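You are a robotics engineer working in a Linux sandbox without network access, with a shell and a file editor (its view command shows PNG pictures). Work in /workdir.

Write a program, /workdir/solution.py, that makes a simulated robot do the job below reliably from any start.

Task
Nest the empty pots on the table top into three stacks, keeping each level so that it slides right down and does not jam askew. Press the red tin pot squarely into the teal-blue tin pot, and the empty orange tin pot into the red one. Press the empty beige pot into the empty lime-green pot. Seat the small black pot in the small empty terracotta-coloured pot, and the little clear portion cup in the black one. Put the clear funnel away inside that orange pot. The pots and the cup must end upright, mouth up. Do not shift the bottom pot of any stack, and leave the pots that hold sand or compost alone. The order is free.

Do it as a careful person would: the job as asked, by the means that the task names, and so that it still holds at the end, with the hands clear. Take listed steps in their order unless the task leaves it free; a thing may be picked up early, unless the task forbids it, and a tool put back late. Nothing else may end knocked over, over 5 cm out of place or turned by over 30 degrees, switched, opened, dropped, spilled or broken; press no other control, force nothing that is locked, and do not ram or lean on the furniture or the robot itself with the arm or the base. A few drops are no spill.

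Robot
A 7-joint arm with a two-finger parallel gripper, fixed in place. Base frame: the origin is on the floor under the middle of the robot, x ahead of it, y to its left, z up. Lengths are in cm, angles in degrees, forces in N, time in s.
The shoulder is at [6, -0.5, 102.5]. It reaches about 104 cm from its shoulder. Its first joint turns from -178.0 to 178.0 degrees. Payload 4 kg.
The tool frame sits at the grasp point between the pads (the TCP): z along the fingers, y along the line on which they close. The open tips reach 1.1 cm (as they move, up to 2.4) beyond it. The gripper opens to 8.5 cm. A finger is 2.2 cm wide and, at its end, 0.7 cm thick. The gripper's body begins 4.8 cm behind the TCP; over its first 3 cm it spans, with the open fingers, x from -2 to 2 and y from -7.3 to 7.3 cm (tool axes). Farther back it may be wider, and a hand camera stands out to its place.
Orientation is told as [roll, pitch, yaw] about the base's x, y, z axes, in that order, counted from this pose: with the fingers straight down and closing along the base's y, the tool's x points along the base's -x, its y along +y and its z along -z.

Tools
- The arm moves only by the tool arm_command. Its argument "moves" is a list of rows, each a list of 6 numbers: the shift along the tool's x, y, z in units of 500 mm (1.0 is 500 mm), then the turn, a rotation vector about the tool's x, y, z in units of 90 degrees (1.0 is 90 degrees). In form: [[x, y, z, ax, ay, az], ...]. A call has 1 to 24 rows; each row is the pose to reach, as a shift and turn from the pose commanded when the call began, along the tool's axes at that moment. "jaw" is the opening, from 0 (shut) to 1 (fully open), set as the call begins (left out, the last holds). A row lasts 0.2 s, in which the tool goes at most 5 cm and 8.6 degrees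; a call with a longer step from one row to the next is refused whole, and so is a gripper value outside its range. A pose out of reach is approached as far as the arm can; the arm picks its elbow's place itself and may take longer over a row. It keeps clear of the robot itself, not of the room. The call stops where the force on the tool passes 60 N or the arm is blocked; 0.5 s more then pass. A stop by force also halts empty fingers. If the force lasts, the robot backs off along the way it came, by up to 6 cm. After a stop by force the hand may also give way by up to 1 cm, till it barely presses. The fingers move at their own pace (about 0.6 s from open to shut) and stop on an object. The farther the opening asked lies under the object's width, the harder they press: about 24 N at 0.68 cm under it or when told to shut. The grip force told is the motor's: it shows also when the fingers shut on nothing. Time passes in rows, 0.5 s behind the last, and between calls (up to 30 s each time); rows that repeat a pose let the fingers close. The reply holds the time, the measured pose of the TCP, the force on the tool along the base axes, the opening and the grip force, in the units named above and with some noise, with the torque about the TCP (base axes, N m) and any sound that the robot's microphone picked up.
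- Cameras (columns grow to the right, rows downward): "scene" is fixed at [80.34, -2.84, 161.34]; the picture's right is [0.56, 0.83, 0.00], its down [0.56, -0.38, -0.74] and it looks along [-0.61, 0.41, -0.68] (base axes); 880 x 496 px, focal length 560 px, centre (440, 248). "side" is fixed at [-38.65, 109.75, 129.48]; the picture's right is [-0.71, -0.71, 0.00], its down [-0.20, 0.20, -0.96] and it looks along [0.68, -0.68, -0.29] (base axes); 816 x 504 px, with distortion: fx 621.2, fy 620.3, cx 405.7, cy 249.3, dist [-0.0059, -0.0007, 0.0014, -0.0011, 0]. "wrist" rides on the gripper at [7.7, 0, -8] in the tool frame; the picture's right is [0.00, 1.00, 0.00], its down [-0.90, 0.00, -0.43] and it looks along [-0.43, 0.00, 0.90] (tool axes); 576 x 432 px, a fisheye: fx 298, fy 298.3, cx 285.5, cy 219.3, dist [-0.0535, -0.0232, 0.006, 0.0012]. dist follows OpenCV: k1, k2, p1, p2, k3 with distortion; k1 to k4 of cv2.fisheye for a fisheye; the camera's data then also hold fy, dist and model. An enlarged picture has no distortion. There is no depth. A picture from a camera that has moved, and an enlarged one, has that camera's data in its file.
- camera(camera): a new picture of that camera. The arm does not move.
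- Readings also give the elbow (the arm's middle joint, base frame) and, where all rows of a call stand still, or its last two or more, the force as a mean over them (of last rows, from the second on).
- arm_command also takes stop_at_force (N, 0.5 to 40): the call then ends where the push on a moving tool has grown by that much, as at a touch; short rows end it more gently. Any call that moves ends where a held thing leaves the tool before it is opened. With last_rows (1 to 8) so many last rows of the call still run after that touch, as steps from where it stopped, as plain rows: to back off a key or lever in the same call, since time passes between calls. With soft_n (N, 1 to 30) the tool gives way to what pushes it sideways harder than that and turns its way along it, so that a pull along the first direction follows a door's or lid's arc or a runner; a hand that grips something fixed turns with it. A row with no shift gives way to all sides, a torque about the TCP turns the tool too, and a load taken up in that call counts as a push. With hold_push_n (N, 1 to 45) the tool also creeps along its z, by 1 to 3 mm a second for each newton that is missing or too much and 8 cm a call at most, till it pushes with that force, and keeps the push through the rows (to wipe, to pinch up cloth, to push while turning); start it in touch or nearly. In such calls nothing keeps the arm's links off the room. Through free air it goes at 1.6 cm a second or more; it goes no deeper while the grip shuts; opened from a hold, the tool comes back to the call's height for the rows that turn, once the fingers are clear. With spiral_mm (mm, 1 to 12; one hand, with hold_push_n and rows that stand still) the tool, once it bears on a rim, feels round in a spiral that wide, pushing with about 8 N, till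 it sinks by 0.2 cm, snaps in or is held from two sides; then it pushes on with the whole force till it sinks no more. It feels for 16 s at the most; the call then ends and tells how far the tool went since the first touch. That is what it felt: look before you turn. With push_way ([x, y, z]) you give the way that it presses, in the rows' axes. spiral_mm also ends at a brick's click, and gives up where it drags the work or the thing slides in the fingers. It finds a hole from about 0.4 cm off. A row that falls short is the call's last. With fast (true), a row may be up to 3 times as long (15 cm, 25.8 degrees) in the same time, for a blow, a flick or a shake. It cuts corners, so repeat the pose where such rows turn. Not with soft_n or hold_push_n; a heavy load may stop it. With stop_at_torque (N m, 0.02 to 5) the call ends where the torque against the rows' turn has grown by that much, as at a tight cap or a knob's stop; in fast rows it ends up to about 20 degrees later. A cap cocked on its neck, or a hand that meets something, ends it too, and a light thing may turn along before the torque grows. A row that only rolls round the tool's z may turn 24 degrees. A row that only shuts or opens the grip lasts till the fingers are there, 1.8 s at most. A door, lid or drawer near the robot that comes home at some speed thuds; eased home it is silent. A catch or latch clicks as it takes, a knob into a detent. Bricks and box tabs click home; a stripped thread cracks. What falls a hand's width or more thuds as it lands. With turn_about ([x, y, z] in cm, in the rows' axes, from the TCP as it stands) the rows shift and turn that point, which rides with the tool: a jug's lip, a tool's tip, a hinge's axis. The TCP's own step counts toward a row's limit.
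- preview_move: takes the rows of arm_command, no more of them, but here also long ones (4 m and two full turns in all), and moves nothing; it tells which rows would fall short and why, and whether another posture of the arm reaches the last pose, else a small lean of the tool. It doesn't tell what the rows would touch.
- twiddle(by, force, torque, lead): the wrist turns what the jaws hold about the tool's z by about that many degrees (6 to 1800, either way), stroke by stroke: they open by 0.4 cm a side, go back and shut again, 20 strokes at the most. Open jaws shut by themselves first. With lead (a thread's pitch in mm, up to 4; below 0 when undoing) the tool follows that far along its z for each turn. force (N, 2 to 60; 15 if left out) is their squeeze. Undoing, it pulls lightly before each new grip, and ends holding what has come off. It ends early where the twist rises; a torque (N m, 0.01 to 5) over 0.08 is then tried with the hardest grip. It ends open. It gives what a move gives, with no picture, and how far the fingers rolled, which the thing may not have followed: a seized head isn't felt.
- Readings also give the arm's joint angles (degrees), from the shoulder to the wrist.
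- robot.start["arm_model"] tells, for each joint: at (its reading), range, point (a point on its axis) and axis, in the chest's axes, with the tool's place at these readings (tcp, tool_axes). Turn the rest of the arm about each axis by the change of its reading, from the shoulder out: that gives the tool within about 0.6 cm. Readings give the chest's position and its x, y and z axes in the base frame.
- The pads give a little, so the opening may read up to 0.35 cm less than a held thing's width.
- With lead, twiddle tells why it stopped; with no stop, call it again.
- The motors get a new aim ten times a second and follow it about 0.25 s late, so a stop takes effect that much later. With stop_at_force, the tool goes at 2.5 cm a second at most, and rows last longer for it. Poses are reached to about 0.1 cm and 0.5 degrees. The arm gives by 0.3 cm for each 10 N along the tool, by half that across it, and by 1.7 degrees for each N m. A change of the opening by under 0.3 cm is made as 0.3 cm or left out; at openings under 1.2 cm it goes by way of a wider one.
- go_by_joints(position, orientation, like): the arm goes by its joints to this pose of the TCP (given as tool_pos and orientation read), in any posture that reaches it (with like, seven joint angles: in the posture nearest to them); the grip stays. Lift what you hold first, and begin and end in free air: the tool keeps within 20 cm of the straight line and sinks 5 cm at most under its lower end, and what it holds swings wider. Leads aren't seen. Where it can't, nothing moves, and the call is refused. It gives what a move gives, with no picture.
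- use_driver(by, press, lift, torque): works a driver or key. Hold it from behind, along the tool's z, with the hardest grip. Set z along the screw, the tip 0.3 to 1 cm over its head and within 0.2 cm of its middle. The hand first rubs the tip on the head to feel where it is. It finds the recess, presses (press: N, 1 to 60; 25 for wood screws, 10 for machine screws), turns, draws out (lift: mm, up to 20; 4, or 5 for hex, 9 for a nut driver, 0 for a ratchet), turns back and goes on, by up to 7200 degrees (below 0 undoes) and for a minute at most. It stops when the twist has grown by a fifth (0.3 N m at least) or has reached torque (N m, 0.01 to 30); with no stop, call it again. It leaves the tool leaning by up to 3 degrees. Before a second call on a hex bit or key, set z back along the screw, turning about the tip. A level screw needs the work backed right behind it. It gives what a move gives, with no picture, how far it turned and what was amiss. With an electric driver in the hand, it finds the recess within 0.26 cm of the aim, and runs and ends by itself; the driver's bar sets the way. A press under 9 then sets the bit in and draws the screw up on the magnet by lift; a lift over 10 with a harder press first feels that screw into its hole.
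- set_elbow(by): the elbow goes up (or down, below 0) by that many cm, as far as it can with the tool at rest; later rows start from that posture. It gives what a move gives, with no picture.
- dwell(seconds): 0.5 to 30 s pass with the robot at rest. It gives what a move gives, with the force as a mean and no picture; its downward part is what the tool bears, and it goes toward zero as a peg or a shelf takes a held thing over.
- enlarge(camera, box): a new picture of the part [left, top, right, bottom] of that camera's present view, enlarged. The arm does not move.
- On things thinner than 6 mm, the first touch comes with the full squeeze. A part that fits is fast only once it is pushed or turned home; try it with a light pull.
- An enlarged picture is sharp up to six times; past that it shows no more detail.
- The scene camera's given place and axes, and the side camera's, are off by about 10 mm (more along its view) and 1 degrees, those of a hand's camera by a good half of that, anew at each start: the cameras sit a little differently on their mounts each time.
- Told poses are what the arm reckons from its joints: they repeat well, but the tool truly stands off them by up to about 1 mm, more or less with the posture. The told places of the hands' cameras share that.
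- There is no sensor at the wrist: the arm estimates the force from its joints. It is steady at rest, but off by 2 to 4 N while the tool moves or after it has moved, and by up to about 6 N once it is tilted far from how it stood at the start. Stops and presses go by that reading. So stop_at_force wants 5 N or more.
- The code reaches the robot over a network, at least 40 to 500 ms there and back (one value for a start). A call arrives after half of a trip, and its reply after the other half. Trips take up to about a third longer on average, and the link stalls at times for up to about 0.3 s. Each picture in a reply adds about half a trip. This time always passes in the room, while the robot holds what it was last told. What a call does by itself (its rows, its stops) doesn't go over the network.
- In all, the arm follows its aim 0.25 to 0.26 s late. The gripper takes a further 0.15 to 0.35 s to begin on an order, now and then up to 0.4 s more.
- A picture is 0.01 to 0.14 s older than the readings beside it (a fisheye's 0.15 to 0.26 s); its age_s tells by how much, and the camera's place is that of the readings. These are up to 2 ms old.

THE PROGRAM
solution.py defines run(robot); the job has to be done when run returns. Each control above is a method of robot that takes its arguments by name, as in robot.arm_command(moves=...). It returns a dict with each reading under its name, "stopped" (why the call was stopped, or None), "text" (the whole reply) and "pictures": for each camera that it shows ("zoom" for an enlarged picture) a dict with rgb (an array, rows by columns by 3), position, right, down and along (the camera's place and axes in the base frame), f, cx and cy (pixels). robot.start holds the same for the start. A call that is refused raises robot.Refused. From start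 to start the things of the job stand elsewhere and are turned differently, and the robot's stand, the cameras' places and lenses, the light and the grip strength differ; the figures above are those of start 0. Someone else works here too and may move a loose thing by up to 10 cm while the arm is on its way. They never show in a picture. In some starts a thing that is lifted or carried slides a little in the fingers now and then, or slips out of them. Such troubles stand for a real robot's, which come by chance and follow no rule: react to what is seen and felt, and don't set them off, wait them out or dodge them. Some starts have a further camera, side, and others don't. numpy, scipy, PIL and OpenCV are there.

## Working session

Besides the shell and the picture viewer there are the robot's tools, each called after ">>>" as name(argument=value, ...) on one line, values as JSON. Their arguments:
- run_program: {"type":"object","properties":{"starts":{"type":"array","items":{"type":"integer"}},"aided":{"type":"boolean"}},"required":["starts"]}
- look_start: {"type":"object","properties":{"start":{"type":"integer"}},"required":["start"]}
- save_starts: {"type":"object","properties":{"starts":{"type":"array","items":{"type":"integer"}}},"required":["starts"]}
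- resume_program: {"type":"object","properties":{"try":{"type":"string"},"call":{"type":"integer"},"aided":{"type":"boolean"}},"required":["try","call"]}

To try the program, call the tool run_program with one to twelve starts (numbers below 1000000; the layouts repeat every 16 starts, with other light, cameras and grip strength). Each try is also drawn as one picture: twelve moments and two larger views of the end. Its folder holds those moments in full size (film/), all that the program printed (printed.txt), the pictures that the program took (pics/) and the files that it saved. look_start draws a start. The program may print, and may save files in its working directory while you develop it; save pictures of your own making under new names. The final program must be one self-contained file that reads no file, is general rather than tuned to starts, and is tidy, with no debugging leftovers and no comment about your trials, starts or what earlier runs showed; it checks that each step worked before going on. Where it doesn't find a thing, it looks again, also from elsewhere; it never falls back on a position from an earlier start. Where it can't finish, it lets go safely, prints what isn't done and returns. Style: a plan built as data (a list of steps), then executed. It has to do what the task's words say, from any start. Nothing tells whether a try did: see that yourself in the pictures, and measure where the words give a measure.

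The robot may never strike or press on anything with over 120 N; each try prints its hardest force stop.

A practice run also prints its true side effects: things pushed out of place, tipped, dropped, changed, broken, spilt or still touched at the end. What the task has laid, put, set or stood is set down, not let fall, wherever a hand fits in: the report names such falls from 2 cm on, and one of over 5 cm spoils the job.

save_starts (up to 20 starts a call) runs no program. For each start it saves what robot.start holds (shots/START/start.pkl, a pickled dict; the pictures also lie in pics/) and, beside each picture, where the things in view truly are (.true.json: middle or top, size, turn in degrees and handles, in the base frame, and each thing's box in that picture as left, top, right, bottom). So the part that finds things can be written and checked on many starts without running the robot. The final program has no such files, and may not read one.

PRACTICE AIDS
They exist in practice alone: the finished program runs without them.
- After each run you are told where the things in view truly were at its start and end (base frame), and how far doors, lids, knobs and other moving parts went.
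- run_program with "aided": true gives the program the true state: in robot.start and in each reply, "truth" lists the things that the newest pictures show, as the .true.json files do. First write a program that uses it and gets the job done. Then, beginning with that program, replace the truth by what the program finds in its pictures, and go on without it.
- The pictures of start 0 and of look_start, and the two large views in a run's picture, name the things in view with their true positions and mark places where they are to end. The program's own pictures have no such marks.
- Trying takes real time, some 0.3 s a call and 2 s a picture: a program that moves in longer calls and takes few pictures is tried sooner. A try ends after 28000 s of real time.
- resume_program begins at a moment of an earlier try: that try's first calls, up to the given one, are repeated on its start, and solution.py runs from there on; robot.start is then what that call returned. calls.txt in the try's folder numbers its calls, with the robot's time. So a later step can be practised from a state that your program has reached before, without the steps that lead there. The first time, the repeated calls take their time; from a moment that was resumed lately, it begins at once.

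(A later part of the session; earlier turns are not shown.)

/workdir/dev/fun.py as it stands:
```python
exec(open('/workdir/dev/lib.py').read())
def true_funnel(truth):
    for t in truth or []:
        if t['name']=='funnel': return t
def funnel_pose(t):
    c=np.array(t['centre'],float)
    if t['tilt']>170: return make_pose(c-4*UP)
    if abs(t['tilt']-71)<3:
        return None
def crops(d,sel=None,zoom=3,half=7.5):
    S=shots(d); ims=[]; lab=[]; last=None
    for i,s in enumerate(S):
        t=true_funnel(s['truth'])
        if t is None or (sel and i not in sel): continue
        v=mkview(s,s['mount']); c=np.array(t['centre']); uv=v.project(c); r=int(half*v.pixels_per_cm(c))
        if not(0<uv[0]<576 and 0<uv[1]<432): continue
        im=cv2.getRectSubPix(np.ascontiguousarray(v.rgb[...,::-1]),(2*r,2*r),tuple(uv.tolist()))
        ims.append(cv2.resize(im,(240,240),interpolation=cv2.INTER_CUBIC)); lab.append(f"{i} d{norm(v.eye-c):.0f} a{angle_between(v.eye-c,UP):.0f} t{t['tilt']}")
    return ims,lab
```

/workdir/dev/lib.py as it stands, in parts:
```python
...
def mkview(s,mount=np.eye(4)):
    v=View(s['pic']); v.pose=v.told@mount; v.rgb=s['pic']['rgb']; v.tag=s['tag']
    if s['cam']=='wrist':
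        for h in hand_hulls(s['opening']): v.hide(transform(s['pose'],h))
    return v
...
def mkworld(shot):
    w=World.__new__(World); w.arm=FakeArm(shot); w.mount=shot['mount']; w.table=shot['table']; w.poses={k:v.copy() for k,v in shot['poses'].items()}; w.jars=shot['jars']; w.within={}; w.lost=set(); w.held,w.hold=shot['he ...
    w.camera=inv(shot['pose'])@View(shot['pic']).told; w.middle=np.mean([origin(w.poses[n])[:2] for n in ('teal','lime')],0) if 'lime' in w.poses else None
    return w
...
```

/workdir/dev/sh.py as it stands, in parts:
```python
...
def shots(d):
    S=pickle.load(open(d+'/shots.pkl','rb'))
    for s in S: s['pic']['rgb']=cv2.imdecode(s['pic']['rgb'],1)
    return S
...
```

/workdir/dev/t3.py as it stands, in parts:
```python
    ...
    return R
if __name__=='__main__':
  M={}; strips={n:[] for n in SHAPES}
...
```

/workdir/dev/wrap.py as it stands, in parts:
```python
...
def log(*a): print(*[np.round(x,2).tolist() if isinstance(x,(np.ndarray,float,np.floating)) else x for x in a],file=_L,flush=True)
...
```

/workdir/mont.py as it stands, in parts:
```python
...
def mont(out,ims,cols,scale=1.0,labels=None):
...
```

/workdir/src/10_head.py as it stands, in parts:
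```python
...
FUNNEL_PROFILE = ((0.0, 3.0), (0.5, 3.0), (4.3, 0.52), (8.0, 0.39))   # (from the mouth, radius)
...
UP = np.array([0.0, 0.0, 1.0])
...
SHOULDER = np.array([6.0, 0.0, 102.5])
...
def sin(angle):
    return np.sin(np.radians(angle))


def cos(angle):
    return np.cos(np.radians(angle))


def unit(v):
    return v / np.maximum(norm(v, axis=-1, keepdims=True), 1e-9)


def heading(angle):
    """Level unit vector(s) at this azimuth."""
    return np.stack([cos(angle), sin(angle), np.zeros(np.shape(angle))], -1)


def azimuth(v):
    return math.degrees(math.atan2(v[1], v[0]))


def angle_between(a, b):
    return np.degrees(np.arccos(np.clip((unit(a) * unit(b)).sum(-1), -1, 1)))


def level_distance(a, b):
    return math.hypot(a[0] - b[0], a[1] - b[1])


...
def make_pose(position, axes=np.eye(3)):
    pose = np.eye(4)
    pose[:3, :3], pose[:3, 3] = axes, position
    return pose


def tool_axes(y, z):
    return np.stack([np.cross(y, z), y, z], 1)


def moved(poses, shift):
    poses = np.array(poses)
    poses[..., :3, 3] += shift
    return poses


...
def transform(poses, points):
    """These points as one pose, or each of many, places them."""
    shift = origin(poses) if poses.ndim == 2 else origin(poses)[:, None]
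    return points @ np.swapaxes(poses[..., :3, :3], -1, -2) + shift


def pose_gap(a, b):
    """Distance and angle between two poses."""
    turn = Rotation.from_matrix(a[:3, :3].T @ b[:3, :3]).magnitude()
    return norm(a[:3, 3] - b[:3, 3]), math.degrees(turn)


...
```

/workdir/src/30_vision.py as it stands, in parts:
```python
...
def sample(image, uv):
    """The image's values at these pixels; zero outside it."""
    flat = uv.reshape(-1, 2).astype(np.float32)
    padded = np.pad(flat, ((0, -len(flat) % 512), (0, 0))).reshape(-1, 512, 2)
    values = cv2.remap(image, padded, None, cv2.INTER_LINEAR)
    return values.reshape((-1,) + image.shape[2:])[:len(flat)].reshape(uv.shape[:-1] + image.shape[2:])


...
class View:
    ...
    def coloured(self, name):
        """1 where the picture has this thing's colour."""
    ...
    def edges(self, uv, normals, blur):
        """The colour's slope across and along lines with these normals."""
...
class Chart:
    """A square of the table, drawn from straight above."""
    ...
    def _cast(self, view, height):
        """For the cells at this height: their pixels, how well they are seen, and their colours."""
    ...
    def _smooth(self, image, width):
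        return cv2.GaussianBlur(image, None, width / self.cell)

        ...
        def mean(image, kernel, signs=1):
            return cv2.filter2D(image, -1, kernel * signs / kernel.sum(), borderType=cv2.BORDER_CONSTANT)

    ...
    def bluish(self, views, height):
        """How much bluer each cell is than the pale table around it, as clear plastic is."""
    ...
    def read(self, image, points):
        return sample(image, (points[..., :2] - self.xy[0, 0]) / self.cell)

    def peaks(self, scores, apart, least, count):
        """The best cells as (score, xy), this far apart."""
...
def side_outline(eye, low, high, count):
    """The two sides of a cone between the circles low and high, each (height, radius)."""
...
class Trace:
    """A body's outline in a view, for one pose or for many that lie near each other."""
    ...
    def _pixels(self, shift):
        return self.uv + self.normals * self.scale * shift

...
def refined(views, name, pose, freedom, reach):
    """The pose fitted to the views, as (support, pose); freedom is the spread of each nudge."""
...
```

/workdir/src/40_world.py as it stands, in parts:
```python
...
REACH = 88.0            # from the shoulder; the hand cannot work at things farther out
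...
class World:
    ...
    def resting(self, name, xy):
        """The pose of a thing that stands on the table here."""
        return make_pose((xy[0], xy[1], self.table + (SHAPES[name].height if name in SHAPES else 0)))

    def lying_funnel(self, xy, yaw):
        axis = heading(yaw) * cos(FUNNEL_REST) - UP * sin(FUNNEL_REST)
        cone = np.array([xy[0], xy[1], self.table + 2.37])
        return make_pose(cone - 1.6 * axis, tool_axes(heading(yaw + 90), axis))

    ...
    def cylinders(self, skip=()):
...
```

>>> run_program(starts=[19,20,21,24,26,28,31,33], aided=true)

```text
start 19: the program ran to its end; ended at 164 s after 77 calls; force stops 0; side effects: none; picture: runs/023_start19/film.png
truly, at the start (base frame, cm): tin plant pot middle [47.5, 38.4, 91.7], turned -25.0 degrees; tin plant pot middle [26.2, 33.2, 91.6], turned 135.0 degrees; tin plant pot middle [40.2, 21.8, 91.6], turned 127.0 degrees; fibre plant pot middle [46.4, 54.7, 90.3], turned 135.0 degrees; fibre plant pot middle [31.8, 48.8, 90.5], turned 135.0 degrees; spare nursery pot middle [61.5, 36.1, 88.1], turned 135.0 degrees; spare nursery pot middle [14.8, 67.2, 88.1], turned 135.0 degrees; portion cup middle [7.8, 61.5, 87.1], turned 135.0 degrees; funnel middle [20.9, 54.7, 86.6], turned 100.0 degrees; planting stick middle [25.3, 19.1, 85.2], turned 99.0 degrees; cork stopper middle [17.8, 19.1, 87.2], turned -175.0 degrees
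truly, at the end (base frame, cm): tin plant pot middle [47.5, 38.4, 91.7], turned -25.0 degrees; tin plant pot middle [26.2, 33.2, 91.6], turned 135.0 degrees; tin plant pot middle [40.2, 21.8, 91.6], turned 127.0 degrees; fibre plant pot middle [46.4, 54.7, 90.3], turned 135.0 degrees; fibre plant pot middle [31.8, 48.8, 90.5], turned 135.0 degrees; spare nursery pot middle [61.5, 36.1, 88.1], turned 135.0 degrees; spare nursery pot middle [14.8, 67.2, 88.1], turned 135.0 degrees; portion cup middle [7.8, 61.5, 87.1], turned 135.0 degrees; funnel middle [20.9, 54.7, 86.6], turned 100.0 degrees; pebble middle [12.5, 45.2, 90.9], turned -57.0 degrees; terrarium middle [4.3, 45.4, 98.5], turned 135.0 degrees; pebble middle [3.3, 48.0, 91.0], turned -176.0 degrees; cork stopper middle [7.3, 27.9, 87.2], turned 135.0 degrees; cork stopper middle [17.8, 19.1, 87.2], turned -175.0 degrees; pebble middle [17.7, 53.6, 85.9], turned 173.0 degrees; planting stick middle [25.3, 19.1, 85.2], turned 99.0 degrees

start 20: the program ran to its end; ended at 153 s after 76 calls; force stops 0; side effects: none; picture: runs/023_start20/film.png
truly, at the start (base frame, cm): tin plant pot middle [43.9, 41.9, 91.7], turned -25.0 degrees; tin plant pot middle [22.6, 36.8, 91.6], turned 135.0 degrees; tin plant pot middle [34.0, 19.6, 91.6], turned -124.0 degrees; fibre plant pot middle [42.8, 58.2, 90.3], turned 135.0 degrees; fibre plant pot middle [28.3, 52.3, 90.5], turned 135.0 degrees; spare nursery pot middle [58.0, 39.6, 88.1], turned 135.0 degrees; spare nursery pot middle [12.3, 68.9, 88.1], turned -39.0 degrees; portion cup middle [4.2, 65.1, 87.1], turned 135.0 degrees; funnel middle [17.4, 58.2, 86.6], turned 100.0 degrees; planting stick middle [21.8, 22.6, 85.2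], turned 99.0 degrees; cork stopper middle [14.2, 22.7, 87.2], turned -175.0 degrees; planting stick middle [48.7, 46.2, 85.2], turned 105.0 degrees; pebble middle [8.9, 48.8, 90.9], turned -57.0 degrees; cork stopper middle [3.8, 31.5, 87.2], turned 135.0 degrees; planting stick middle [23.3, 60.2, 85.2], turned 78.0 degrees
truly, at the end (base frame, cm): tin plant pot middle [43.9, 41.9, 91.7], turned -25.0 degrees; tin plant pot middle [22.6, 36.8, 91.6], turned 135.0 degrees; tin plant pot middle [34.0, 19.6, 91.6], turned -124.0 degrees; fibre plant pot middle [42.8, 58.2, 90.3], turned 135.0 degrees; fibre plant pot middle [28.3, 52.3, 90.5], turned 135.0 degrees; spare nursery pot middle [58.0, 39.6, 88.1], turned 135.0 degrees; spare nursery pot middle [12.3, 68.9, 88.1], turned -39.0 degrees; portion cup middle [4.2, 65.1, 87.1], turned 135.0 degrees; funnel middle [17.4, 58.2, 86.6], turned 100.0 degrees; pebble middle [8.9, 48.8, 90.9], turned -57.0 degrees; cork stopper middle [3.8, 31.5, 87.2], turned 135.0 degrees; cork stopper middle [14.2, 22.7, 87.2], turned -175.0 degrees; terrarium middle [0.8, 48.9, 98.5], turned 135.0 degrees; pebble middle [-0.2, 51.5, 91.0], turned -176.0 degrees; planting stick middle [21.8, 22.6, 85.2], turned 99.0 degrees; pebble middle [14.2, 57.1, 85.9], turned 173.0 degrees

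start 21: the program ran to its end; ended at 158 s after 75 calls; force stops 0; side effects: none; picture: runs/023_start21/film.png
truly, at the start (base frame, cm): tin plant pot middle [43.9, 41.9, 91.7], turned -25.0 degrees; tin plant pot middle [22.6, 36.8, 91.6], turned 135.0 degrees; tin plant pot middle [36.1, 23.3, 91.6], turned 135.0 degrees; fibre plant pot middle [42.8, 58.2, 90.3], turned 135.0 degrees; fibre plant pot middle [28.3, 52.3, 90.5], turned 135.0 degrees; spare nursery pot middle [55.6, 32.3, 88.1], turned 50.0 degrees; spare nursery pot middle [11.3, 70.7, 88.1], turned 135.0 degrees; portion cup middle [4.2, 65.1, 87.1], turned 135.0 degrees; funnel middle [17.4, 58.2, 86.6], turned 100.0 degrees; planting stick middle [21.8, 22.6, 85.2], turned 99.0 degrees; cork stopper middle [14.2, 22.7, 87.2], turned -175.0 degrees; planting stick middle [48.7, 46.2, 85.2], turned 105.0 degrees
truly, at the end (base frame, cm): tin plant pot middle [43.9, 41.9, 91.7], turned -25.0 degrees; tin plant pot middle [22.6, 36.8, 91.6], turned 135.0 degrees; tin plant pot middle [36.1, 23.3, 91.6], turned 135.0 degrees; fibre plant pot middle [42.8, 58.2, 90.3], turned 135.0 degrees; fibre plant pot middle [28.3, 52.3, 90.5], turned 135.0 degrees; spare nursery pot middle [55.6, 32.3, 88.1], turned 50.0 degrees; spare nursery pot middle [11.3, 70.7, 88.1], turned 135.0 degrees; portion cup middle [4.2, 65.1, 87.1], turned 135.0 degrees; funnel middle [17.4, 58.2, 86.6], turned 100.0 degrees; pebble middle [8.9, 48.8, 90.9], turned -57.0 degrees; cork stopper middle [3.8, 31.5, 87.2], turned 135.0 degrees; terrarium middle [0.8, 48.9, 98.5], turned 135.0 degrees; cork stopper middle [14.2, 22.7, 87.2], turned -175.0 degrees; pebble middle [-0.2, 51.5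, 91.0], turned -176.0 degrees; planting stick middle [21.8, 22.6, 85.2], turned 99.0 degrees; pebble middle [14.2, 57.1, 85.9], turned 173.0 degrees

start 24: the program ran to its end; ended at 159 s after 80 calls; force stops 0; side effects: none; picture: runs/023_start24/film.png
truly, at the start (base frame, cm): tin plant pot middle [51.0, 41.9, 91.7], turned -25.0 degrees; tin plant pot middle [29.7, 36.8, 91.6], turned 135.0 degrees; tin plant pot middle [43.0, 19.4, 91.6], turned 147.0 degrees; fibre plant pot middle [49.9, 58.2, 90.3], turned 135.0 degrees; fibre plant pot middle [35.4, 52.3, 90.5], turned 135.0 degrees; spare nursery pot middle [65.1, 39.6, 88.1], turned 135.0 degrees; spare nursery pot middle [16.4, 73.1, 88.1], turned -73.0 degrees; portion cup middle [11.3, 65.1, 87.1], turned 135.0 degrees; funnel middle [24.4, 58.2, 86.6], turned 100.0 degrees; planting stick middle [28.9, 22.6, 85.2], turned 99.0 degrees; cork stopper middle [21.3, 22.7, 87.2], turned -175.0 degrees
truly, at the end (base frame, cm): tin plant pot middle [51.0, 41.9, 91.7], turned -25.0 degrees; tin plant pot middle [29.7, 36.8, 91.6], turned 135.0 degrees; tin plant pot middle [43.0, 19.4, 91.6], turned 147.0 degrees; fibre plant pot middle [49.9, 58.2, 90.3], turned 135.0 degrees; fibre plant pot middle [35.4, 52.3, 90.5], turned 135.0 degrees; spare nursery pot middle [65.1, 39.6, 88.1], turned 135.0 degrees; spare nursery pot middle [16.4, 73.1, 88.1], turned -73.0 degrees; portion cup middle [11.3, 65.1, 87.1], turned 135.0 degrees; funnel middle [24.4, 58.2, 86.6], turned 100.0 degrees; pebble middle [16.0, 48.8, 90.9], turned -57.0 degrees; cork stopper middle [10.8, 31.5, 87.2], turned 135.0 degrees; terrarium middle [7.9, 48.9, 98.5], turned 135.0 degrees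; cork stopper middle [21.3, 22.7, 87.2], turned -175.0 degrees; pebble middle [6.9, 51.5, 91.0], turned -176.0 degrees; planting stick middle [28.9, 22.6, 85.2], turned 99.0 degrees; pebble middle [21.3, 57.1, 85.9], turned 173.0 degrees

start 26: the program ran to its end; ended at 178 s after 87 calls; force stops 0; side effects: none; picture: runs/023_start26/film.png
truly, at the start (base frame, cm): tin plant pot middle [47.5, 38.4, 91.7], turned -25.0 degrees; tin plant pot middle [26.2, 33.2, 91.6], turned 135.0 degrees; tin plant pot middle [42.2, 16.1, 91.6], turned -148.0 degrees; fibre plant pot middle [46.4, 54.7, 90.3], turned 135.0 degrees; fibre plant pot middle [31.8, 48.8, 90.5], turned 135.0 degrees; spare nursery pot middle [61.9, 32.8, 88.1], turned -129.0 degrees; spare nursery pot middle [13.9, 68.4, 88.1], turned 77.0 degrees; portion cup middle [7.8, 61.5, 87.1], turned 135.0 degrees; funnel middle [20.9, 54.7, 86.6], turned 100.0 degrees; planting stick middle [25.3, 19.1, 85.2], turned 99.0 degrees; cork stopper middle [17.8, 19.1, 87.2], turned -175.0 degrees; cork stopper middle [7.3, 27.9, 87.2], turned 135.0 degrees
truly, at the end (base frame, cm): tin plant pot middle [47.5, 38.4, 91.7], turned -25.0 degrees; tin plant pot middle [26.2, 33.2, 91.6], turned 135.0 degrees; tin plant pot middle [42.2, 16.1, 91.6], turned -148.0 degrees; fibre plant pot middle [46.4, 54.7, 90.3], turned 135.0 degrees; fibre plant pot middle [31.8, 48.8, 90.5], turned 135.0 degrees; spare nursery pot middle [61.9, 32.8, 88.1], turned -129.0 degrees; spare nursery pot middle [13.9, 68.4, 88.1], turned 77.0 degrees; portion cup middle [7.8, 61.5, 87.1], turned 135.0 degrees; funnel middle [20.9, 54.7, 86.6], turned 100.0 degrees; pebble middle [12.5, 45.2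, 90.9], turned -57.0 degrees; terrarium middle [4.3, 45.4, 98.5], turned 135.0 degrees; pebble middle [3.3, 48.0, 91.0], turned -176.0 degrees; cork stopper middle [7.3, 27.9, 87.2], turned 135.0 degrees; cork stopper middle [17.8, 19.1, 87.2], turned -175.0 degrees; planting stick middle [25.3, 19.1, 85.2], turned 99.0 degrees; pebble middle [17.7, 53.6, 85.9], turned 173.0 degrees

start 28: the program ran to its end; ended at 150 s after 77 calls; force stops 0; side effects: none; picture: runs/023_start28/film.png
truly, at the start (base frame, cm): tin plant pot middle [43.9, 41.9, 91.7], turned -25.0 degrees; tin plant pot middle [22.6, 36.8, 91.6], turned 135.0 degrees; tin plant pot middle [34.4, 27.4, 91.6], turned 38.0 degrees; fibre plant pot middle [42.8, 58.2, 90.3], turned 135.0 degrees; fibre plant pot middle [28.3, 52.3, 90.5], turned 135.0 degrees; spare nursery pot middle [58.0, 39.6, 88.1], turned 135.0 degrees; spare nursery pot middle [11.3, 70.7, 88.1], turned 135.0 degrees; portion cup middle [4.2, 65.1, 87.1], turned 135.0 degrees; funnel middle [17.4, 58.2, 86.6], turned 100.0 degrees; planting stick middle [21.8, 22.6, 85.2], turned 99.0 degrees; cork stopper middle [14.2, 22.7, 87.2], turned -175.0 degrees
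truly, at the end (base frame, cm): tin plant pot middle [43.9, 41.9, 91.7], turned -25.0 degrees; tin plant pot middle [22.6, 36.8, 91.6], turned 135.0 degrees; tin plant pot middle [34.4, 27.4, 91.6], turned 38.0 degrees; fibre plant pot middle [42.8, 58.2, 90.3], turned 135.0 degrees; fibre plant pot middle [28.3, 52.3, 90.5], turned 135.0 degrees; spare nursery pot middle [58.0, 39.6, 88.1], turned 135.0 degrees; spare nursery pot middle [11.3, 70.7, 88.1], turned 135.0 degrees; portion cup middle [4.2, 65.1, 87.1], turned 135.0 degrees; funnel middle [17.4, 58.2, 86.6], turned 100.0 degrees; pebble middle [8.9, 48.8, 90.9], turned -57.0 degrees; cork stopper middle [3.8, 31.5, 87.2], turned 135.0 degrees; terrarium middle [0.8, 48.9, 98.5], turned 135.0 degrees; cork stopper middle [14.2, 22.7, 87.2], turned -175.0 degrees; pebble middle [-0.2, 51.5, 91.0], turned -176.0 degrees; planting stick middle [21.8, 22.6, 85.2], turned 99.0 degrees; pebble middle [14.2, 57.1, 85.9], turned 173.0 degrees

start 31: the program ran to its end; ended at 135 s after 70 calls; force stops 0; side effects: none; picture: runs/023_start31/film.png
truly, at the start (base frame, cm): tin plant pot middle [60.7, -1.4, 91.7], turned -70.0 degrees; tin plant pot middle [42.0, 10.0, 91.6], turned 90.0 degrees; tin plant pot middle [39.3, -10.3, 91.6], turned 105.0 degrees; fibre plant pot middle [71.4, 10.9, 90.3], turned 90.0 degrees; fibre plant pot middle [57.0, 17.0, 90.5], turned 90.0 degrees; spare nursery pot middle [64.1, -15.9, 88.1], turned 98.0 degrees; spare nursery pot middle [58.0, 42.0, 88.1], turned 90.0 degrees; portion cup middle [49.0, 43.0, 87.1], turned 90.0 degrees; funnel middle [53.5, 28.9, 86.6], turned 55.0 degrees; terrarium middle [35.2, 34.1, 98.5], turned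 90.0 degrees; pebble middle [36.3, 36.6, 91.0], turned 139.0 degrees; cork stopper middle [24.9, 19.6, 87.2], turned 90.0 degrees; pebble middle [40.8, 28.2, 90.9], turned -102.0 degrees; cork stopper middle [26.1, 6.0, 87.2], turned 140.0 degrees; pebble middle [50.4, 30.4, 85.9], turned 128.0 degrees; planting stick middle [31.4, 0.6, 85.2], turned 54.0 degrees
truly, at the end (base frame, cm): tin plant pot middle [60.7, -1.4, 91.7], turned -70.0 degrees; tin plant pot middle [42.0, 10.0, 91.6], turned 90.0 degrees; tin plant pot middle [39.3, -10.3, 91.6], turned 105.0 degrees; fibre plant pot middle [71.4, 10.9, 90.3], turned 90.0 degrees; fibre plant pot middle [57.0, 17.0, 90.5], turned 90.0 degrees; spare nursery pot middle [64.1, -15.9, 88.1], turned 98.0 degrees; spare nursery pot middle [58.0, 42.0, 88.1], turned 90.0 degrees; portion cup middle [49.0, 43.0, 87.1], turned 90.0 degrees; funnel middle [53.5, 28.9, 86.6], turned 55.0 degrees; pebble middle [40.8, 28.2, 90.9], turned -102.0 degrees; terrarium middle [35.2, 34.1, 98.5], turned 90.0 degrees; pebble middle [36.3, 36.6, 91.0], turned 139.0 degrees; cork stopper middle [24.9, 19.6, 87.2], turned 90.0 degrees; cork stopper middle [26.1, 6.0, 87.2], turned 140.0 degrees; pebble middle [50.4, 30.4, 85.9], turned 128.0 degrees; planting stick middle [31.4, 0.6, 85.2], turned 54.0 degrees

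start 33: the program ran to its end; ended at 155 s after 76 calls; force stops 0; side effects: none; picture: runs/023_start33/film.png
truly, at the start (base frame, cm): tin plant pot middle [47.5, 38.4, 91.7], turned -25.0 degrees; tin plant pot middle [26.2, 33.2, 91.6], turned 135.0 degrees; tin plant pot middle [37.2, 21.2, 91.6], turned -132.0 degrees; fibre plant pot middle [46.4, 54.7, 90.3], turned 135.0 degrees; fibre plant pot middle [31.8, 48.8, 90.5], turned 135.0 degrees; spare nursery pot middle [61.9, 32.0, 88.1], turned -69.0 degrees; spare nursery pot middle [14.8, 67.2, 88.1], turned 135.0 degrees; portion cup middle [7.8, 61.5, 87.1], turned 135.0 degrees; funnel middle [20.9, 54.7, 86.6], turned 100.0 degrees; pebble middle [12.5, 45.2, 90.9], turned -57.0 degrees; terrarium middle [4.3, 45.4, 98.5], turned 135.0 degrees; pebble middle [3.3, 48.0, 91.0], turned -176.0 degrees; cork stopper middle [7.3, 27.9, 87.2], turned 135.0 degrees; cork stopper middle [17.8, 19.1, 87.2], turned -175.0 degrees; pebble middle [17.7, 53.6, 85.9], turned 173.0 degrees; planting stick middle [25.3, 19.1, 85.2], turned 99.0 degrees
truly, at the end (base frame, cm): tin plant pot middle [47.5, 38.4, 91.7], turned -25.0 degrees; tin plant pot middle [26.2, 33.2, 91.6], turned 135.0 degrees; tin plant pot middle [37.2, 21.2, 91.6], turned -132.0 degrees; fibre plant pot middle [46.4, 54.7, 90.3], turned 135.0 degrees; fibre plant pot middle [35.0, 44.8, 90.5], turned 135.0 degrees; spare nursery pot middle [61.9, 32.0, 88.1], turned -69.0 degrees; spare nursery pot middle [14.8, 67.2, 88.1], turned 135.0 degrees; portion cup middle [7.8, 61.5, 87.1], turned 135.0 degrees; funnel middle [20.9, 54.7, 86.6], turned 100.0 degrees; pebble middle [12.5, 45.2, 90.9], turned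 -57.0 degrees; terrarium middle [4.3, 45.4, 98.5], turned 135.0 degrees; pebble middle [3.3, 48.0, 91.0], turned -176.0 degrees; cork stopper middle [7.3, 27.9, 87.2], turned 135.0 degrees; cork stopper middle [17.8, 19.1, 87.2], turned -175.0 degrees; pebble middle [17.7, 53.6, 85.9], turned 173.0 degrees; planting stick middle [25.3, 19.1, 85.2], turned 99.0 degrees
```

```bash
cd /workdir; grep -H "SHORT\|NOROUTE\|!!\|calibrate 1" runs/023*/log.txt | cut -c1-200; python3 - <<'E'
import glob,re,numpy as np
for f in sorted(glob.glob('/workdir/runs/02[23]*/log.txt')):
    E=np.array([eval(m) for m in re.findall(r'err (\[.*?\])',open(f).read())]); print(f[14:26],np.abs(E[:,:2]).max().round(2),E[:,2].mean().round(2))
    J=[(eval(re.search(r'j (\[.*?\])',l).group(1)),int(re.search(r'az (-?\d+)',l).group(1))) for l in open(f.replace('log','joints'))]
    print('    maxJ3',max(abs(j[2]) for j,a in J),'minJ2',min(j[1] for j,a in J),'maxJ6',max(j[5] for j,a in J),'J7',max(abs(j[6]) for j,a in J))
E
cat > /tmp/t.py <<'E'
exec(open('/workdir/dev/fun.py').read())
I=[];L=[]
for d in sorted(glob.glob('runs/02[23]*')):
    n=len(shots(d)); ims,lab=crops(d,list(range(n-4,n))); I+=ims; L+=[d[-2:]+' '+l for l in lab]
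mont('v/a.png',I,8,0.8,L)
E
python3 /tmp/t.py
```

```text
runs/023_start19/log.txt: 114.6 #17   calibrate 15 table 85.08 mount [0.39, -0.44, 0.29] [-0.25, 0.44, -0.06] 
runs/023_start20/log.txt: 104.9 #16   calibrate 15 table 84.99 mount [-0.81, -0.25, 1.0] [-0.19, 0.26, -0.05] 
runs/023_start21/log.txt: 112.1 #16   calibrate 15 table 85.0 mount [-0.28, -0.48, -0.06] [-0.6, 0.19, -0.4] 
runs/023_start24/log.txt: 116.1 #17   calibrate 15 table 85.09 mount [-0.31, 0.25, -0.82] [0.4, 0.26, 0.71] 
runs/023_start26/log.txt: 102.1 #14    NOROUTE [40.73, 4.58, 107.79] [0.08, 0.76, -0.65] [31.24, 21.24, 106.99] [0.73, -0.33, -0.6] [9.14, 8.84] [4.34, 1.81]
runs/023_start26/log.txt: 126.7 #17   calibrate 15 table 85.13 mount [-0.17, -0.83, 0.43] [0.34, 0.42, -0.53] 
runs/023_start28/log.txt: 102.3 #17   calibrate 15 table 85.11 mount [-0.2, -0.38, 0.33] [0.01, 0.39, 0.18] 
runs/023_start31/log.txt:  77.9 #13    NOROUTE [31.19, -18.79, 107.45] [0.53, 0.57, -0.63] [36.08, 1.22, 107.49] [0.23, -0.74, -0.63] [9.15, 9.08] [4.8, 1.51]
runs/023_start31/log.txt:  99.9 #16   calibrate 15 table 85.07 mount [-0.37, 0.36, -0.01] [-0.08, 0.14, 0.24] 
runs/023_start33/log.txt: 113.3 #16   calibrate 15 table 85.1 mount [-0.14, 0.03, -0.71] [-0.22, 0.34, 0.12] 
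022_start11/ 0.13 0.08
    maxJ3 38.5 minJ2 10.1 maxJ6 110.5 J7 149.1
022_start22/ 0.13 0.03
    maxJ3 47.7 minJ2 7.8 maxJ6 111.7 J7 149.9
023_start19/ 0.21 0.08
    maxJ3 48.7 minJ2 8.9 maxJ6 115.0 J7 143.4
023_start20/ 0.14 -0.01
    maxJ3 40.4 minJ2 8.2 maxJ6 108.2 J7 147.9
023_start21/ 0.26 0.0
    maxJ3 40.1 minJ2 8.5 maxJ6 110.1 J7 141.6
023_start24/ 0.18 0.09
    maxJ3 48.6 minJ2 8.4 maxJ6 107.7 J7 138.0
023_start26/ 0.16 0.13
    maxJ3 33.1 minJ2 7.8 maxJ6 113.1 J7 145.8
023_start28/ 0.15 0.11
    maxJ3 50.5 minJ2 8.4 maxJ6 110.4 J7 138.8
023_start31/ 0.15 0.07
    maxJ3 33.3 minJ2 7.3 maxJ6 114.5 J7 151.4
023_start33/ 0.19 0.1
    maxJ3 34.0 minJ2 9.6 maxJ6 114.5 J7 141.2
```

View /workdir/v/a.png

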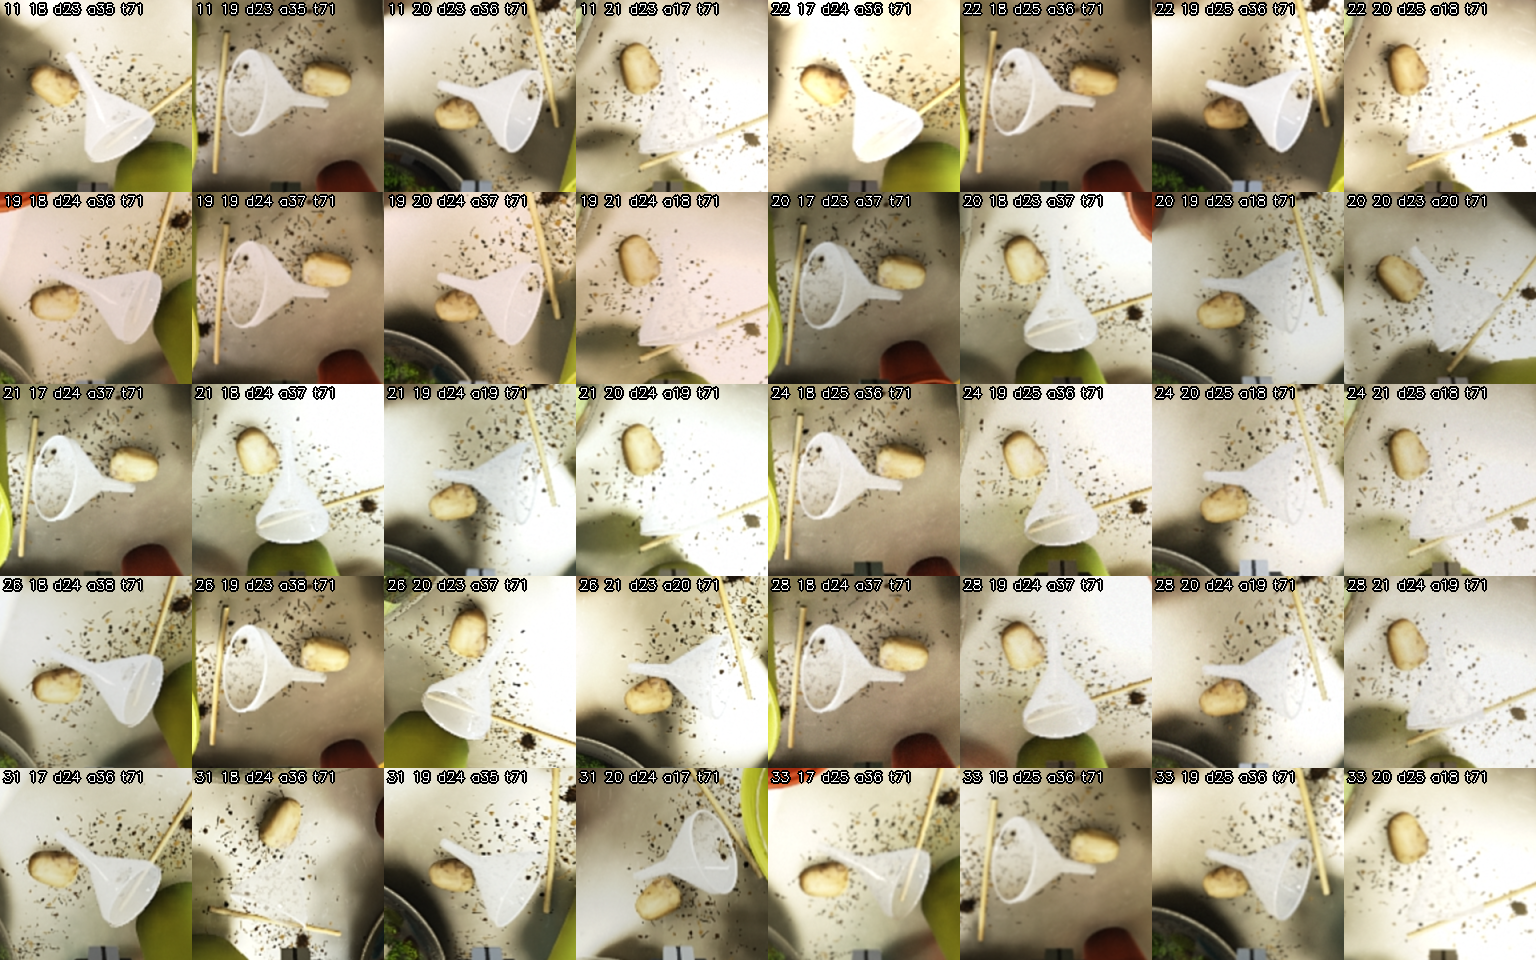

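```bash
cd /workdir; cat >> dev/fun.py <<'E'
def lying_truth(t):
    yaw=t['yaw']+52; axis=heading(yaw)*cos(19)-UP*sin(19)
    return make_pose(np.array(t['centre'])-4*axis,tool_axes(heading(yaw+90),axis))
def load(d):
    S=shots(d); w=mkworld(S[-1]); m=S[-1]['mount']
    over=[mkview(s,m) for s in S if 'sweep' in s['tag']][-9:]
    close=[mkview(s,m) for s in S if s['tag'].startswith('funnel')]
    other=[mkview(s,m) for s in S if s['tag'].startswith('look_at')]
    w.overview=over
    T=lying_truth([true_funnel(s['truth']) for s in S if true_funnel(s['truth'])][0])
    return w,over,close,other,T
DS=sorted(glob.glob('/workdir/runs/02[23]*'))
E
cat > /tmp/t.py <<'E'
exec(open('/workdir/dev/fun.py').read())
def whitish(self,views,height,var):
    total=weight=0
    for view in views:
        _,seen,lab=self._cast(view,height)
        light,a,b=cv2.split(lab)
        pale=cv2.erode(((light>25)&(abs(a)<14)&(abs(b-7)<20)).astype(np.uint8),None)
        seen=(seen>0.25)*pale.astype(np.float32)
        val={0:-b,1:0.3*light-b,2:light}[var]
        def mean(wd): return self._smooth(val*seen,wd)/(self._smooth(seen,wd)+1e-3)
        blob=mean(1.0)-mean(2.5)
        s=self._smooth(seen,1.0)**2
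        total=total+blob/(abs(blob)+2)*s; weight=weight+s
    return total/(weight+1.5)
ims=[];lab=[]
for d in DS:
    w,over,close,other,T=load(d); ch=Chart(w.middle,45,0.3); c=transform(T,1.6*UP)
    out=[]
    for var in (-1,0,1,2):
        sc=ch.bluish(over,w.table+2) if var<0 else whitish(ch,over,w.table+2.4,var)
        sc*=norm(ch.xy-SHOULDER[:2],axis=2)<REACH
        for x,y,r,_ in w.cylinders(): sc*=norm(ch.xy-(x,y),axis=2)>r+1
        pk=ch.peaks(sc,4,0,12); dist=[level_distance(xy,c) for s,xy in pk]; i=int(np.argmin(dist))
        out.append(f"rank {i} d {dist[i]:.1f} ratio {pk[i][0]/pk[1 if i==0 else 0][0]:.2f}")
        if d in DS[:3]: ims.append(cv2.applyColorMap((np.clip(sc/sc.max(),0,1)*255).astype(np.uint8),cv2.COLORMAP_INFERNO)); lab.append(d[-2:]+f' {var}')
    print(d[-2:],' | '.join(out))
mont('v/a.png',ims,4,1,lab)
E
python3 /tmp/t.py
```

```text
11 rank 2 d 1.0 ratio 0.84 | rank 3 d 1.1 ratio 0.88 | rank 10 d 1.3 ratio 0.79 | rank 0 d 8.5 ratio 1.00
22 rank 6 d 1.0 ratio 0.68 | rank 5 d 1.9 ratio 0.76 | rank 9 d 2.0 ratio 0.78 | rank 9 d 8.4 ratio 0.95
19 rank 1 d 1.3 ratio 1.00 | rank 0 d 1.4 ratio 1.05 | rank 1 d 1.4 ratio 0.91 | rank 3 d 9.3 ratio 0.98
20 rank 0 d 0.9 ratio 1.21 | rank 0 d 0.9 ratio 1.16 | rank 0 d 1.2 ratio 1.05 | rank 0 d 8.6 ratio 1.07
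21 rank 0 d 0.8 ratio 1.04 | rank 0 d 1.1 ratio 1.02 | rank 8 d 1.1 ratio 0.89 | rank 0 d 8.2 ratio 1.00
24 rank 0 d 0.9 ratio 1.15 | rank 0 d 1.6 ratio 1.13 | rank 0 d 1.6 ratio 1.09 | rank 6 d 8.7 ratio 0.93
26 rank 4 d 1.6 ratio 0.75 | rank 4 d 1.9 ratio 0.77 | rank 11 d 2.2 ratio 0.77 | rank 10 d 7.8 ratio 0.92
28 rank 0 d 1.3 ratio 1.09 | rank 1 d 1.7 ratio 0.93 | rank 1 d 1.7 ratio 0.91 | rank 0 d 8.4 ratio 1.04
31 rank 1 d 1.2 ratio 0.98 | rank 1 d 1.4 ratio 0.91 | rank 7 d 1.4 ratio 0.90 | rank 0 d 8.2 ratio 1.01
33 rank 10 d 12.6 ratio 0.71 | rank 5 d 1.7 ratio 0.79 | rank 10 d 8.3 ratio 0.82 | rank 11 d 8.1 ratio 0.91
```

View /workdir/v/a.png

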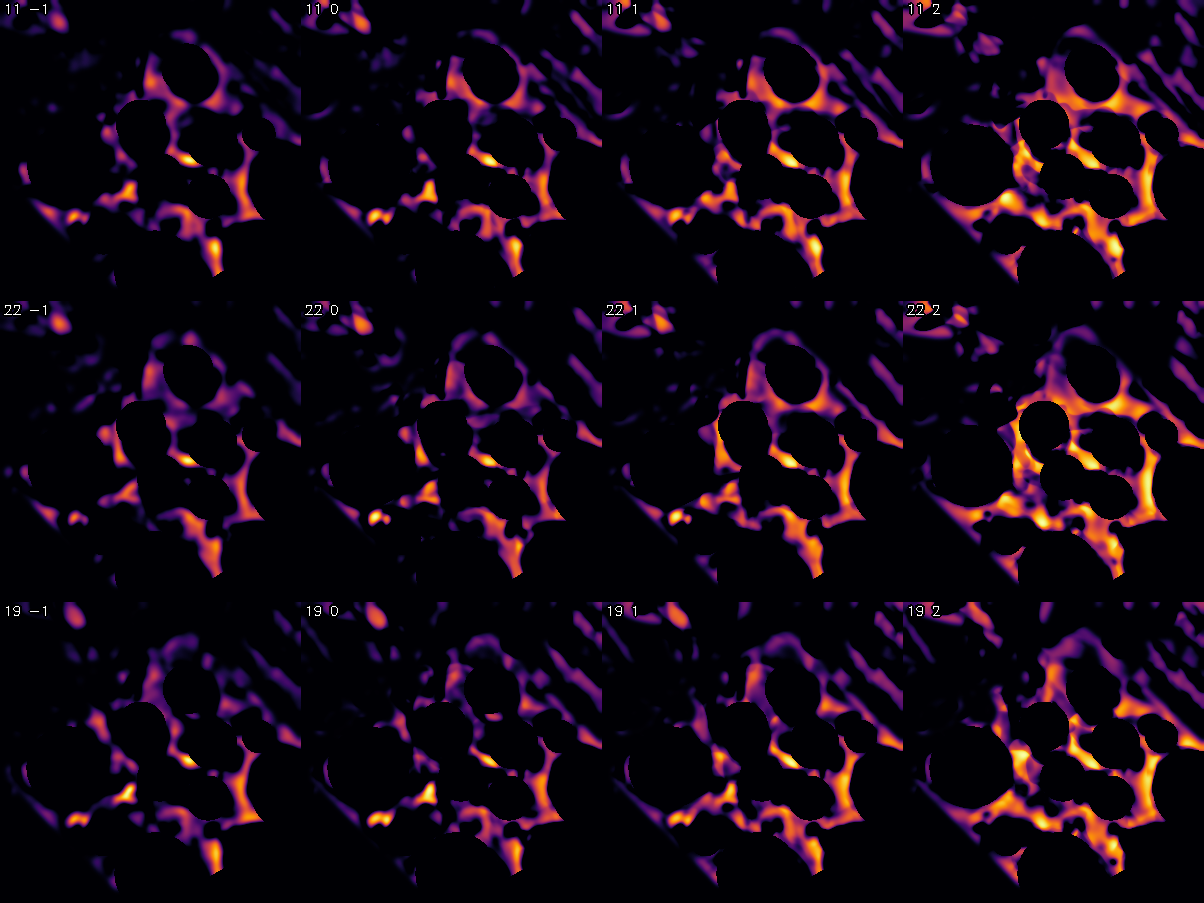

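```bash
cd /workdir; cat > /tmp/t.py <<'E'
exec(open('/workdir/dev/fun.py').read())
def whitening(self,views,height,kl,noise,pw):
    total=weight=0
    for view in views:
        _,seen,lab=self._cast(view,height)
        white=kl*lab[...,0]-lab[...,2]
        pale=((lab[...,0]>25)&(abs(lab[...,1])<14)&(abs(lab[...,2]-7)<20))
        seen=(seen**pw*(seen>0.2)*pale).astype(np.float32)
        slope=np.dstack([cv2.Sobel(white,cv2.CV_32F,*o)/8 for o in ((1,0),(0,1))])
        total=total+slope/(norm(slope,axis=2,keepdims=True)+noise)*seen[...,None]; weight=weight+seen
    return total/(weight[...,None]+1.0)
def funnels(self,w,views,kl,noise,pw):
    levels=np.array([0.8,1.7,2.6]); F=[whitening(self,views,w.table+h,kl,noise,pw) for h in levels]
    best=[]
    for yaw in range(0,360,10):
        pose=w.lying_funnel((0,0),yaw); eye=transform(inv(pose),UP*400)
        parts=[]
        for lo,hi,n in ((FUNNEL_PROFILE[1],FUNNEL_PROFILE[2],8),(FUNNEL_PROFILE[2],FUNNEL_PROFILE[3],6)):
            line=side_outline(eye,lo,hi,n); pts=transform(pose,line.points); inward=unit(-(line.outward@pose[:3,:3].T)[:,:2])
            vals=[self.read(F[abs(levels+w.table-p[2]).argmin()],self.xy+p[:2])@nn for p,nn in zip(pts,inward)]
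            parts+=[np.mean(vals[:n],0),np.mean(vals[n:],0)]
        parts=np.maximum(parts,0.01)
        best.append(np.prod(parts,0)**.25)
    return np.max(best,0),np.argmax(best,0)*10
ims=[];lab=[]
for d in DS:
    w,over,close,other,T=load(d); ch=Chart(w.middle,45,0.3); c=transform(T,1.6*UP)
    out=[]
    for var in ((0,.3,1),(0.3,.5,1),(0.3,.5,0),(1,1.5,0)):
        t0=time.time(); sc,yaw=funnels(ch,w,over,*var); dt=time.time()-t0
        sc*=norm(ch.xy-SHOULDER[:2],axis=2)<REACH
        for x,y,r,_ in w.cylinders(): sc*=norm(ch.xy-(x,y),axis=2)>r+1
        pk=ch.peaks(sc,4,0,12); dist=[level_distance(xy,c) for s,xy in pk]; i=int(np.argmin(dist))
        out.append(f"r{i} d{dist[i]:.1f} y{ch.read(yaw.astype(np.float32),pk[i][1])-azimuth(T[:3,2]):.0f} {pk[i][0]:.2f}/{pk[1 if i==0 else 0][0]:.2f}")
    print(d[-2:],' | '.join(out),round(dt,1))
E
python3 /tmp/t.py
```

```text
11 r0 d0.6 y-2 0.56/0.45 | r0 d0.6 y-2 0.46/0.45 | r0 d0.6 y-2 0.49/0.47 | r5 d0.6 y-2 0.34/0.43 3.6
22 r0 d0.5 y-2 0.52/0.42 | r0 d0.5 y-2 0.48/0.46 | r0 d0.5 y-2 0.51/0.47 | r1 d0.5 y-2 0.42/0.42 3.2
19 r0 d0.6 y-2 0.63/0.37 | r0 d0.6 y-2 0.57/0.42 | r0 d0.6 y-2 0.57/0.44 | r0 d0.6 y-2 0.43/0.38 3.7
20 r0 d0.7 y-2 0.60/0.41 | r0 d0.7 y-2 0.53/0.45 | r0 d0.7 y-2 0.52/0.46 | r6 d0.7 y-2 0.37/0.45 3.6
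21 r0 d0.7 y-2 0.57/0.39 | r0 d0.7 y-2 0.50/0.47 | r1 d0.7 y-2 0.49/0.50 | r10 d0.5 y-2 0.33/0.48 4.1
24 r0 d0.5 y-2 0.59/0.45 | r0 d0.5 y-2 0.54/0.47 | r0 d0.5 y-2 0.54/0.47 | r2 d0.6 y8 0.43/0.46 4.2
26 r0 d0.5 y-2 0.53/0.37 | r0 d0.5 y-2 0.45/0.41 | r0 d0.5 y-2 0.45/0.42 | r6 d0.5 y-2 0.34/0.46 3.7
28 r0 d0.6 y-2 0.54/0.40 | r0 d0.6 y-2 0.49/0.44 | r0 d0.6 y-2 0.48/0.42 | r5 d0.6 y-2 0.37/0.45 4.2
31 r0 d0.3 y3 0.61/0.36 | r0 d0.3 y3 0.51/0.41 | r0 d0.3 y3 0.53/0.43 | r1 d0.3 y3 0.40/0.41 4.3
33 r0 d0.8 y-2 0.42/0.38 | r10 d0.8 y-2 0.35/0.38 | r2 d6.4 y-22 0.38/0.41 | r6 d6.9 y-32 0.35/0.45 4.1
```

```bash
cd /workdir; python3 - <<'E'
s=open('/tmp/t.py').read()
s=s.replace("white=kl*lab[...,0]-lab[...,2]","white={0:-lab[...,2],1:-lab[...,2]*90/(lab[...,0]+16),2:-lab[...,2]-0.1*lab[...,0],3:-lab[...,2]+0.4*lab[...,1]}[kl]")
s=s.replace("((0,.3,1),(0.3,.5,1),(0.3,.5,0),(1,1.5,0))","((0,.15,1),(0,.5,1),(0,.3,0),(1,.3,1),(2,.3,1),(3,.3,1))")
s=s.replace("r{i} d{dist[i]:.1f} y{ch.read(yaw.astype(np.float32),pk[i][1])-azimuth(T[:3,2]):.0f} {pk[i][0]:.2f}/{pk[1 if i==0 else 0][0]:.2f}","r{i} {pk[i][0]:.2f} {pk[i][0]/pk[1 if i==0 else 0][0]:.2f}")
open('/tmp/t.py','w').write(s)
E
python3 /tmp/t.py
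```

```text
11 r0 0.59 1.23 | r0 0.52 1.22 | r0 0.58 1.22 | r0 0.54 1.15 | r0 0.58 1.35 | r0 0.56 1.26 3.5
22 r0 0.53 1.17 | r0 0.50 1.26 | r0 0.55 1.24 | r0 0.51 1.08 | r0 0.52 1.30 | r0 0.53 1.27 3.6
19 r0 0.66 1.60 | r0 0.59 1.71 | r0 0.64 1.63 | r0 0.62 1.43 | r0 0.63 1.83 | r0 0.62 1.61 3.6
20 r0 0.64 1.43 | r0 0.56 1.51 | r0 0.59 1.44 | r0 0.60 1.28 | r0 0.60 1.54 | r0 0.60 1.44 3.7
21 r0 0.60 1.34 | r0 0.53 1.50 | r0 0.56 1.40 | r0 0.56 1.14 | r0 0.57 1.58 | r0 0.57 1.49 3.5
24 r0 0.63 1.30 | r0 0.55 1.33 | r0 0.60 1.30 | r0 0.59 1.21 | r0 0.59 1.35 | r0 0.59 1.29 3.6
26 r0 0.55 1.32 | r0 0.50 1.47 | r0 0.53 1.34 | r0 0.51 1.17 | r0 0.54 1.48 | r0 0.53 1.40 3.4
28 r0 0.57 1.35 | r0 0.51 1.40 | r0 0.52 1.33 | r0 0.54 1.17 | r0 0.55 1.46 | r0 0.55 1.37 3.2
31 r0 0.65 1.60 | r0 0.57 1.67 | r0 0.62 1.55 | r0 0.60 1.38 | r0 0.62 1.70 | r0 0.61 1.67 3.2
33 r0 0.45 1.08 | r0 0.40 1.16 | r0 0.43 1.09 | r2 0.41 0.99 | r0 0.44 1.16 | r0 0.43 1.13 3.3
```

```bash
cd /workdir; cat > /tmp/t2.py <<'E'
exec(open('/workdir/dev/fun.py').read())
def slopes(view,blur,kl):
    blur=max(0.7,round(2*blur)/2); key=('s',blur,kl)
    if key not in view._edges:
        im=cv2.GaussianBlur(kl*view.lab[...,0]-view.lab[...,2],None,blur*1.3)
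        view._edges[key]=np.dstack([cv2.Sobel(im,cv2.CV_32F,*o)/8 for o in ((1,0),(0,1))])*np.sqrt(blur)
    return view._edges[key]
def agreements(t):
    out=[0,0,0,0,0]
    inside=sample(t.view.coloured(t.name),t._pixels(-0.25)); side=t.line.half_width==0
    for sign,wt in zip((1,-1),t.line.weights.T):
        uv=t._pixels(sign*t.line.half_width[:,None]); sg=np.where(side,1,sign)
        ac,al=t.view.edges(uv,t.normals,t.blur); a0=(ac-al)/(ac+al+1)
        g=sample(slopes(t.view,t.blur,0),uv); s=-(g*t.normals).sum(-1)*sg; m=norm(g,axis=-1)
        g3=sample(slopes(t.view,t.blur,0.3),uv); s3=-(g3*t.normals).sum(-1)*sg; m3=norm(g3,axis=-1)
        def f(s,m,n): al=np.sqrt(np.maximum(m*m-s*s,0)); return np.sign(s)*np.maximum(abs(s)-al,0)/(abs(s)+al+n)
        for i,v in enumerate((a0,f(s,m,.3),a0*(s>0),f(s3,m3,.5),a0*(s3>0))): out[i]=out[i]+wt*v
    return np.array([(o*(0.3+0.7*inside)*t.visible).sum(1) for o in out])
def sup(views,poses,blur=0.05):
    T=[Trace(v,'funnel',poses,blur) for v in views]
    return sum(agreements(t) for t in T)/(sum(t.visible.sum(1) for t in T)+8)
if __name__=='__main__':
  for d in DS:
    w,over,close,other,T=load(d); c=transform(T,1.6*UP); views=close[:2]
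    sc,P=refined(views,'funnel',T,(.5,.5,0,0,0,8),.5)
    true=sup(views,P)[:,0]; false=np.zeros(5); st=np.arange(-2,2.1,0.3)
    for cx in (-8,-4,0,4,8):
      for cy in (-8,-4,0,4,8):
        for yaw in list(range(0,360,15))+[None]:
            base=w.lying_funnel(c[:2]+(cx,cy),yaw) if yaw is not None else w.resting('funnel',c[:2]+(cx,cy))
            if cx==cy==0 and yaw is not None and angle_between(base[:3,2],T[:3,2])<25: continue
            poses=np.array([moved(base,(x,y,0)) for x in st for y in st])
            false=np.maximum(false,sup(views,poses).max(1))
    print(d[-2:],'err',np.array(pose_gap(P,T)),'true',true,'false',false,'ratio',true/false,flush=True)
E
time python3 /tmp/t2.py
```

```text
11 err [0.04 0.32] true [0.37 0.37 0.33 0.37 0.33] false [0.21 0.13 0.12 0.12 0.14] ratio [1.81 2.78 2.8  3.03 2.29]
22 err [0.06 0.42] true [0.44 0.43 0.4  0.43 0.4 ] false [0.2  0.13 0.11 0.14 0.12] ratio [2.23 3.39 3.68 3.14 3.3 ]
19 err [0.06 0.01] true [0.37 0.37 0.33 0.38 0.33] false [0.18 0.13 0.1  0.12 0.11] ratio [2.07 2.82 3.39 3.18 2.9 ]
20 err [0.1 1. ] true [0.39 0.36 0.34 0.37 0.34] false [0.14 0.12 0.1  0.12 0.11] ratio [2.79 3.05 3.39 3.15 3.21]
21 err [0.16 0.78] true [0.39 0.36 0.33 0.36 0.33] false [0.17 0.13 0.1  0.12 0.12] ratio [2.3  2.84 3.28 2.99 2.83]
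24 err [0.14 0.36] true [0.35 0.37 0.32 0.38 0.32] false [0.18 0.13 0.11 0.13 0.11] ratio [1.95 2.85 3.07 2.84 2.84]
26 err [0.09 0.1 ] true [0.41 0.41 0.37 0.42 0.37] false [0.22 0.11 0.1  0.13 0.14] ratio [1.88 3.58 3.76 3.29 2.65]
28 err [0.09 0.47] true [0.36 0.38 0.32 0.38 0.32] false [0.14 0.14 0.1  0.12 0.1 ] ratio [2.52 2.64 3.13 3.05 3.22]
31 err [0.18 0.59] true [0.31 0.24 0.25 0.26 0.25] false [0.18 0.13 0.11 0.13 0.13] ratio [1.72 1.87 2.37 1.95 2.01]
33 err [0.07 0.38] true [0.36 0.35 0.3  0.35 0.31] false [0.18 0.11 0.09 0.13 0.12] ratio [1.97 3.09 3.22 2.75 2.59]
real	1m50.504s
user	1m50.490s
sys	0m0.660s
```

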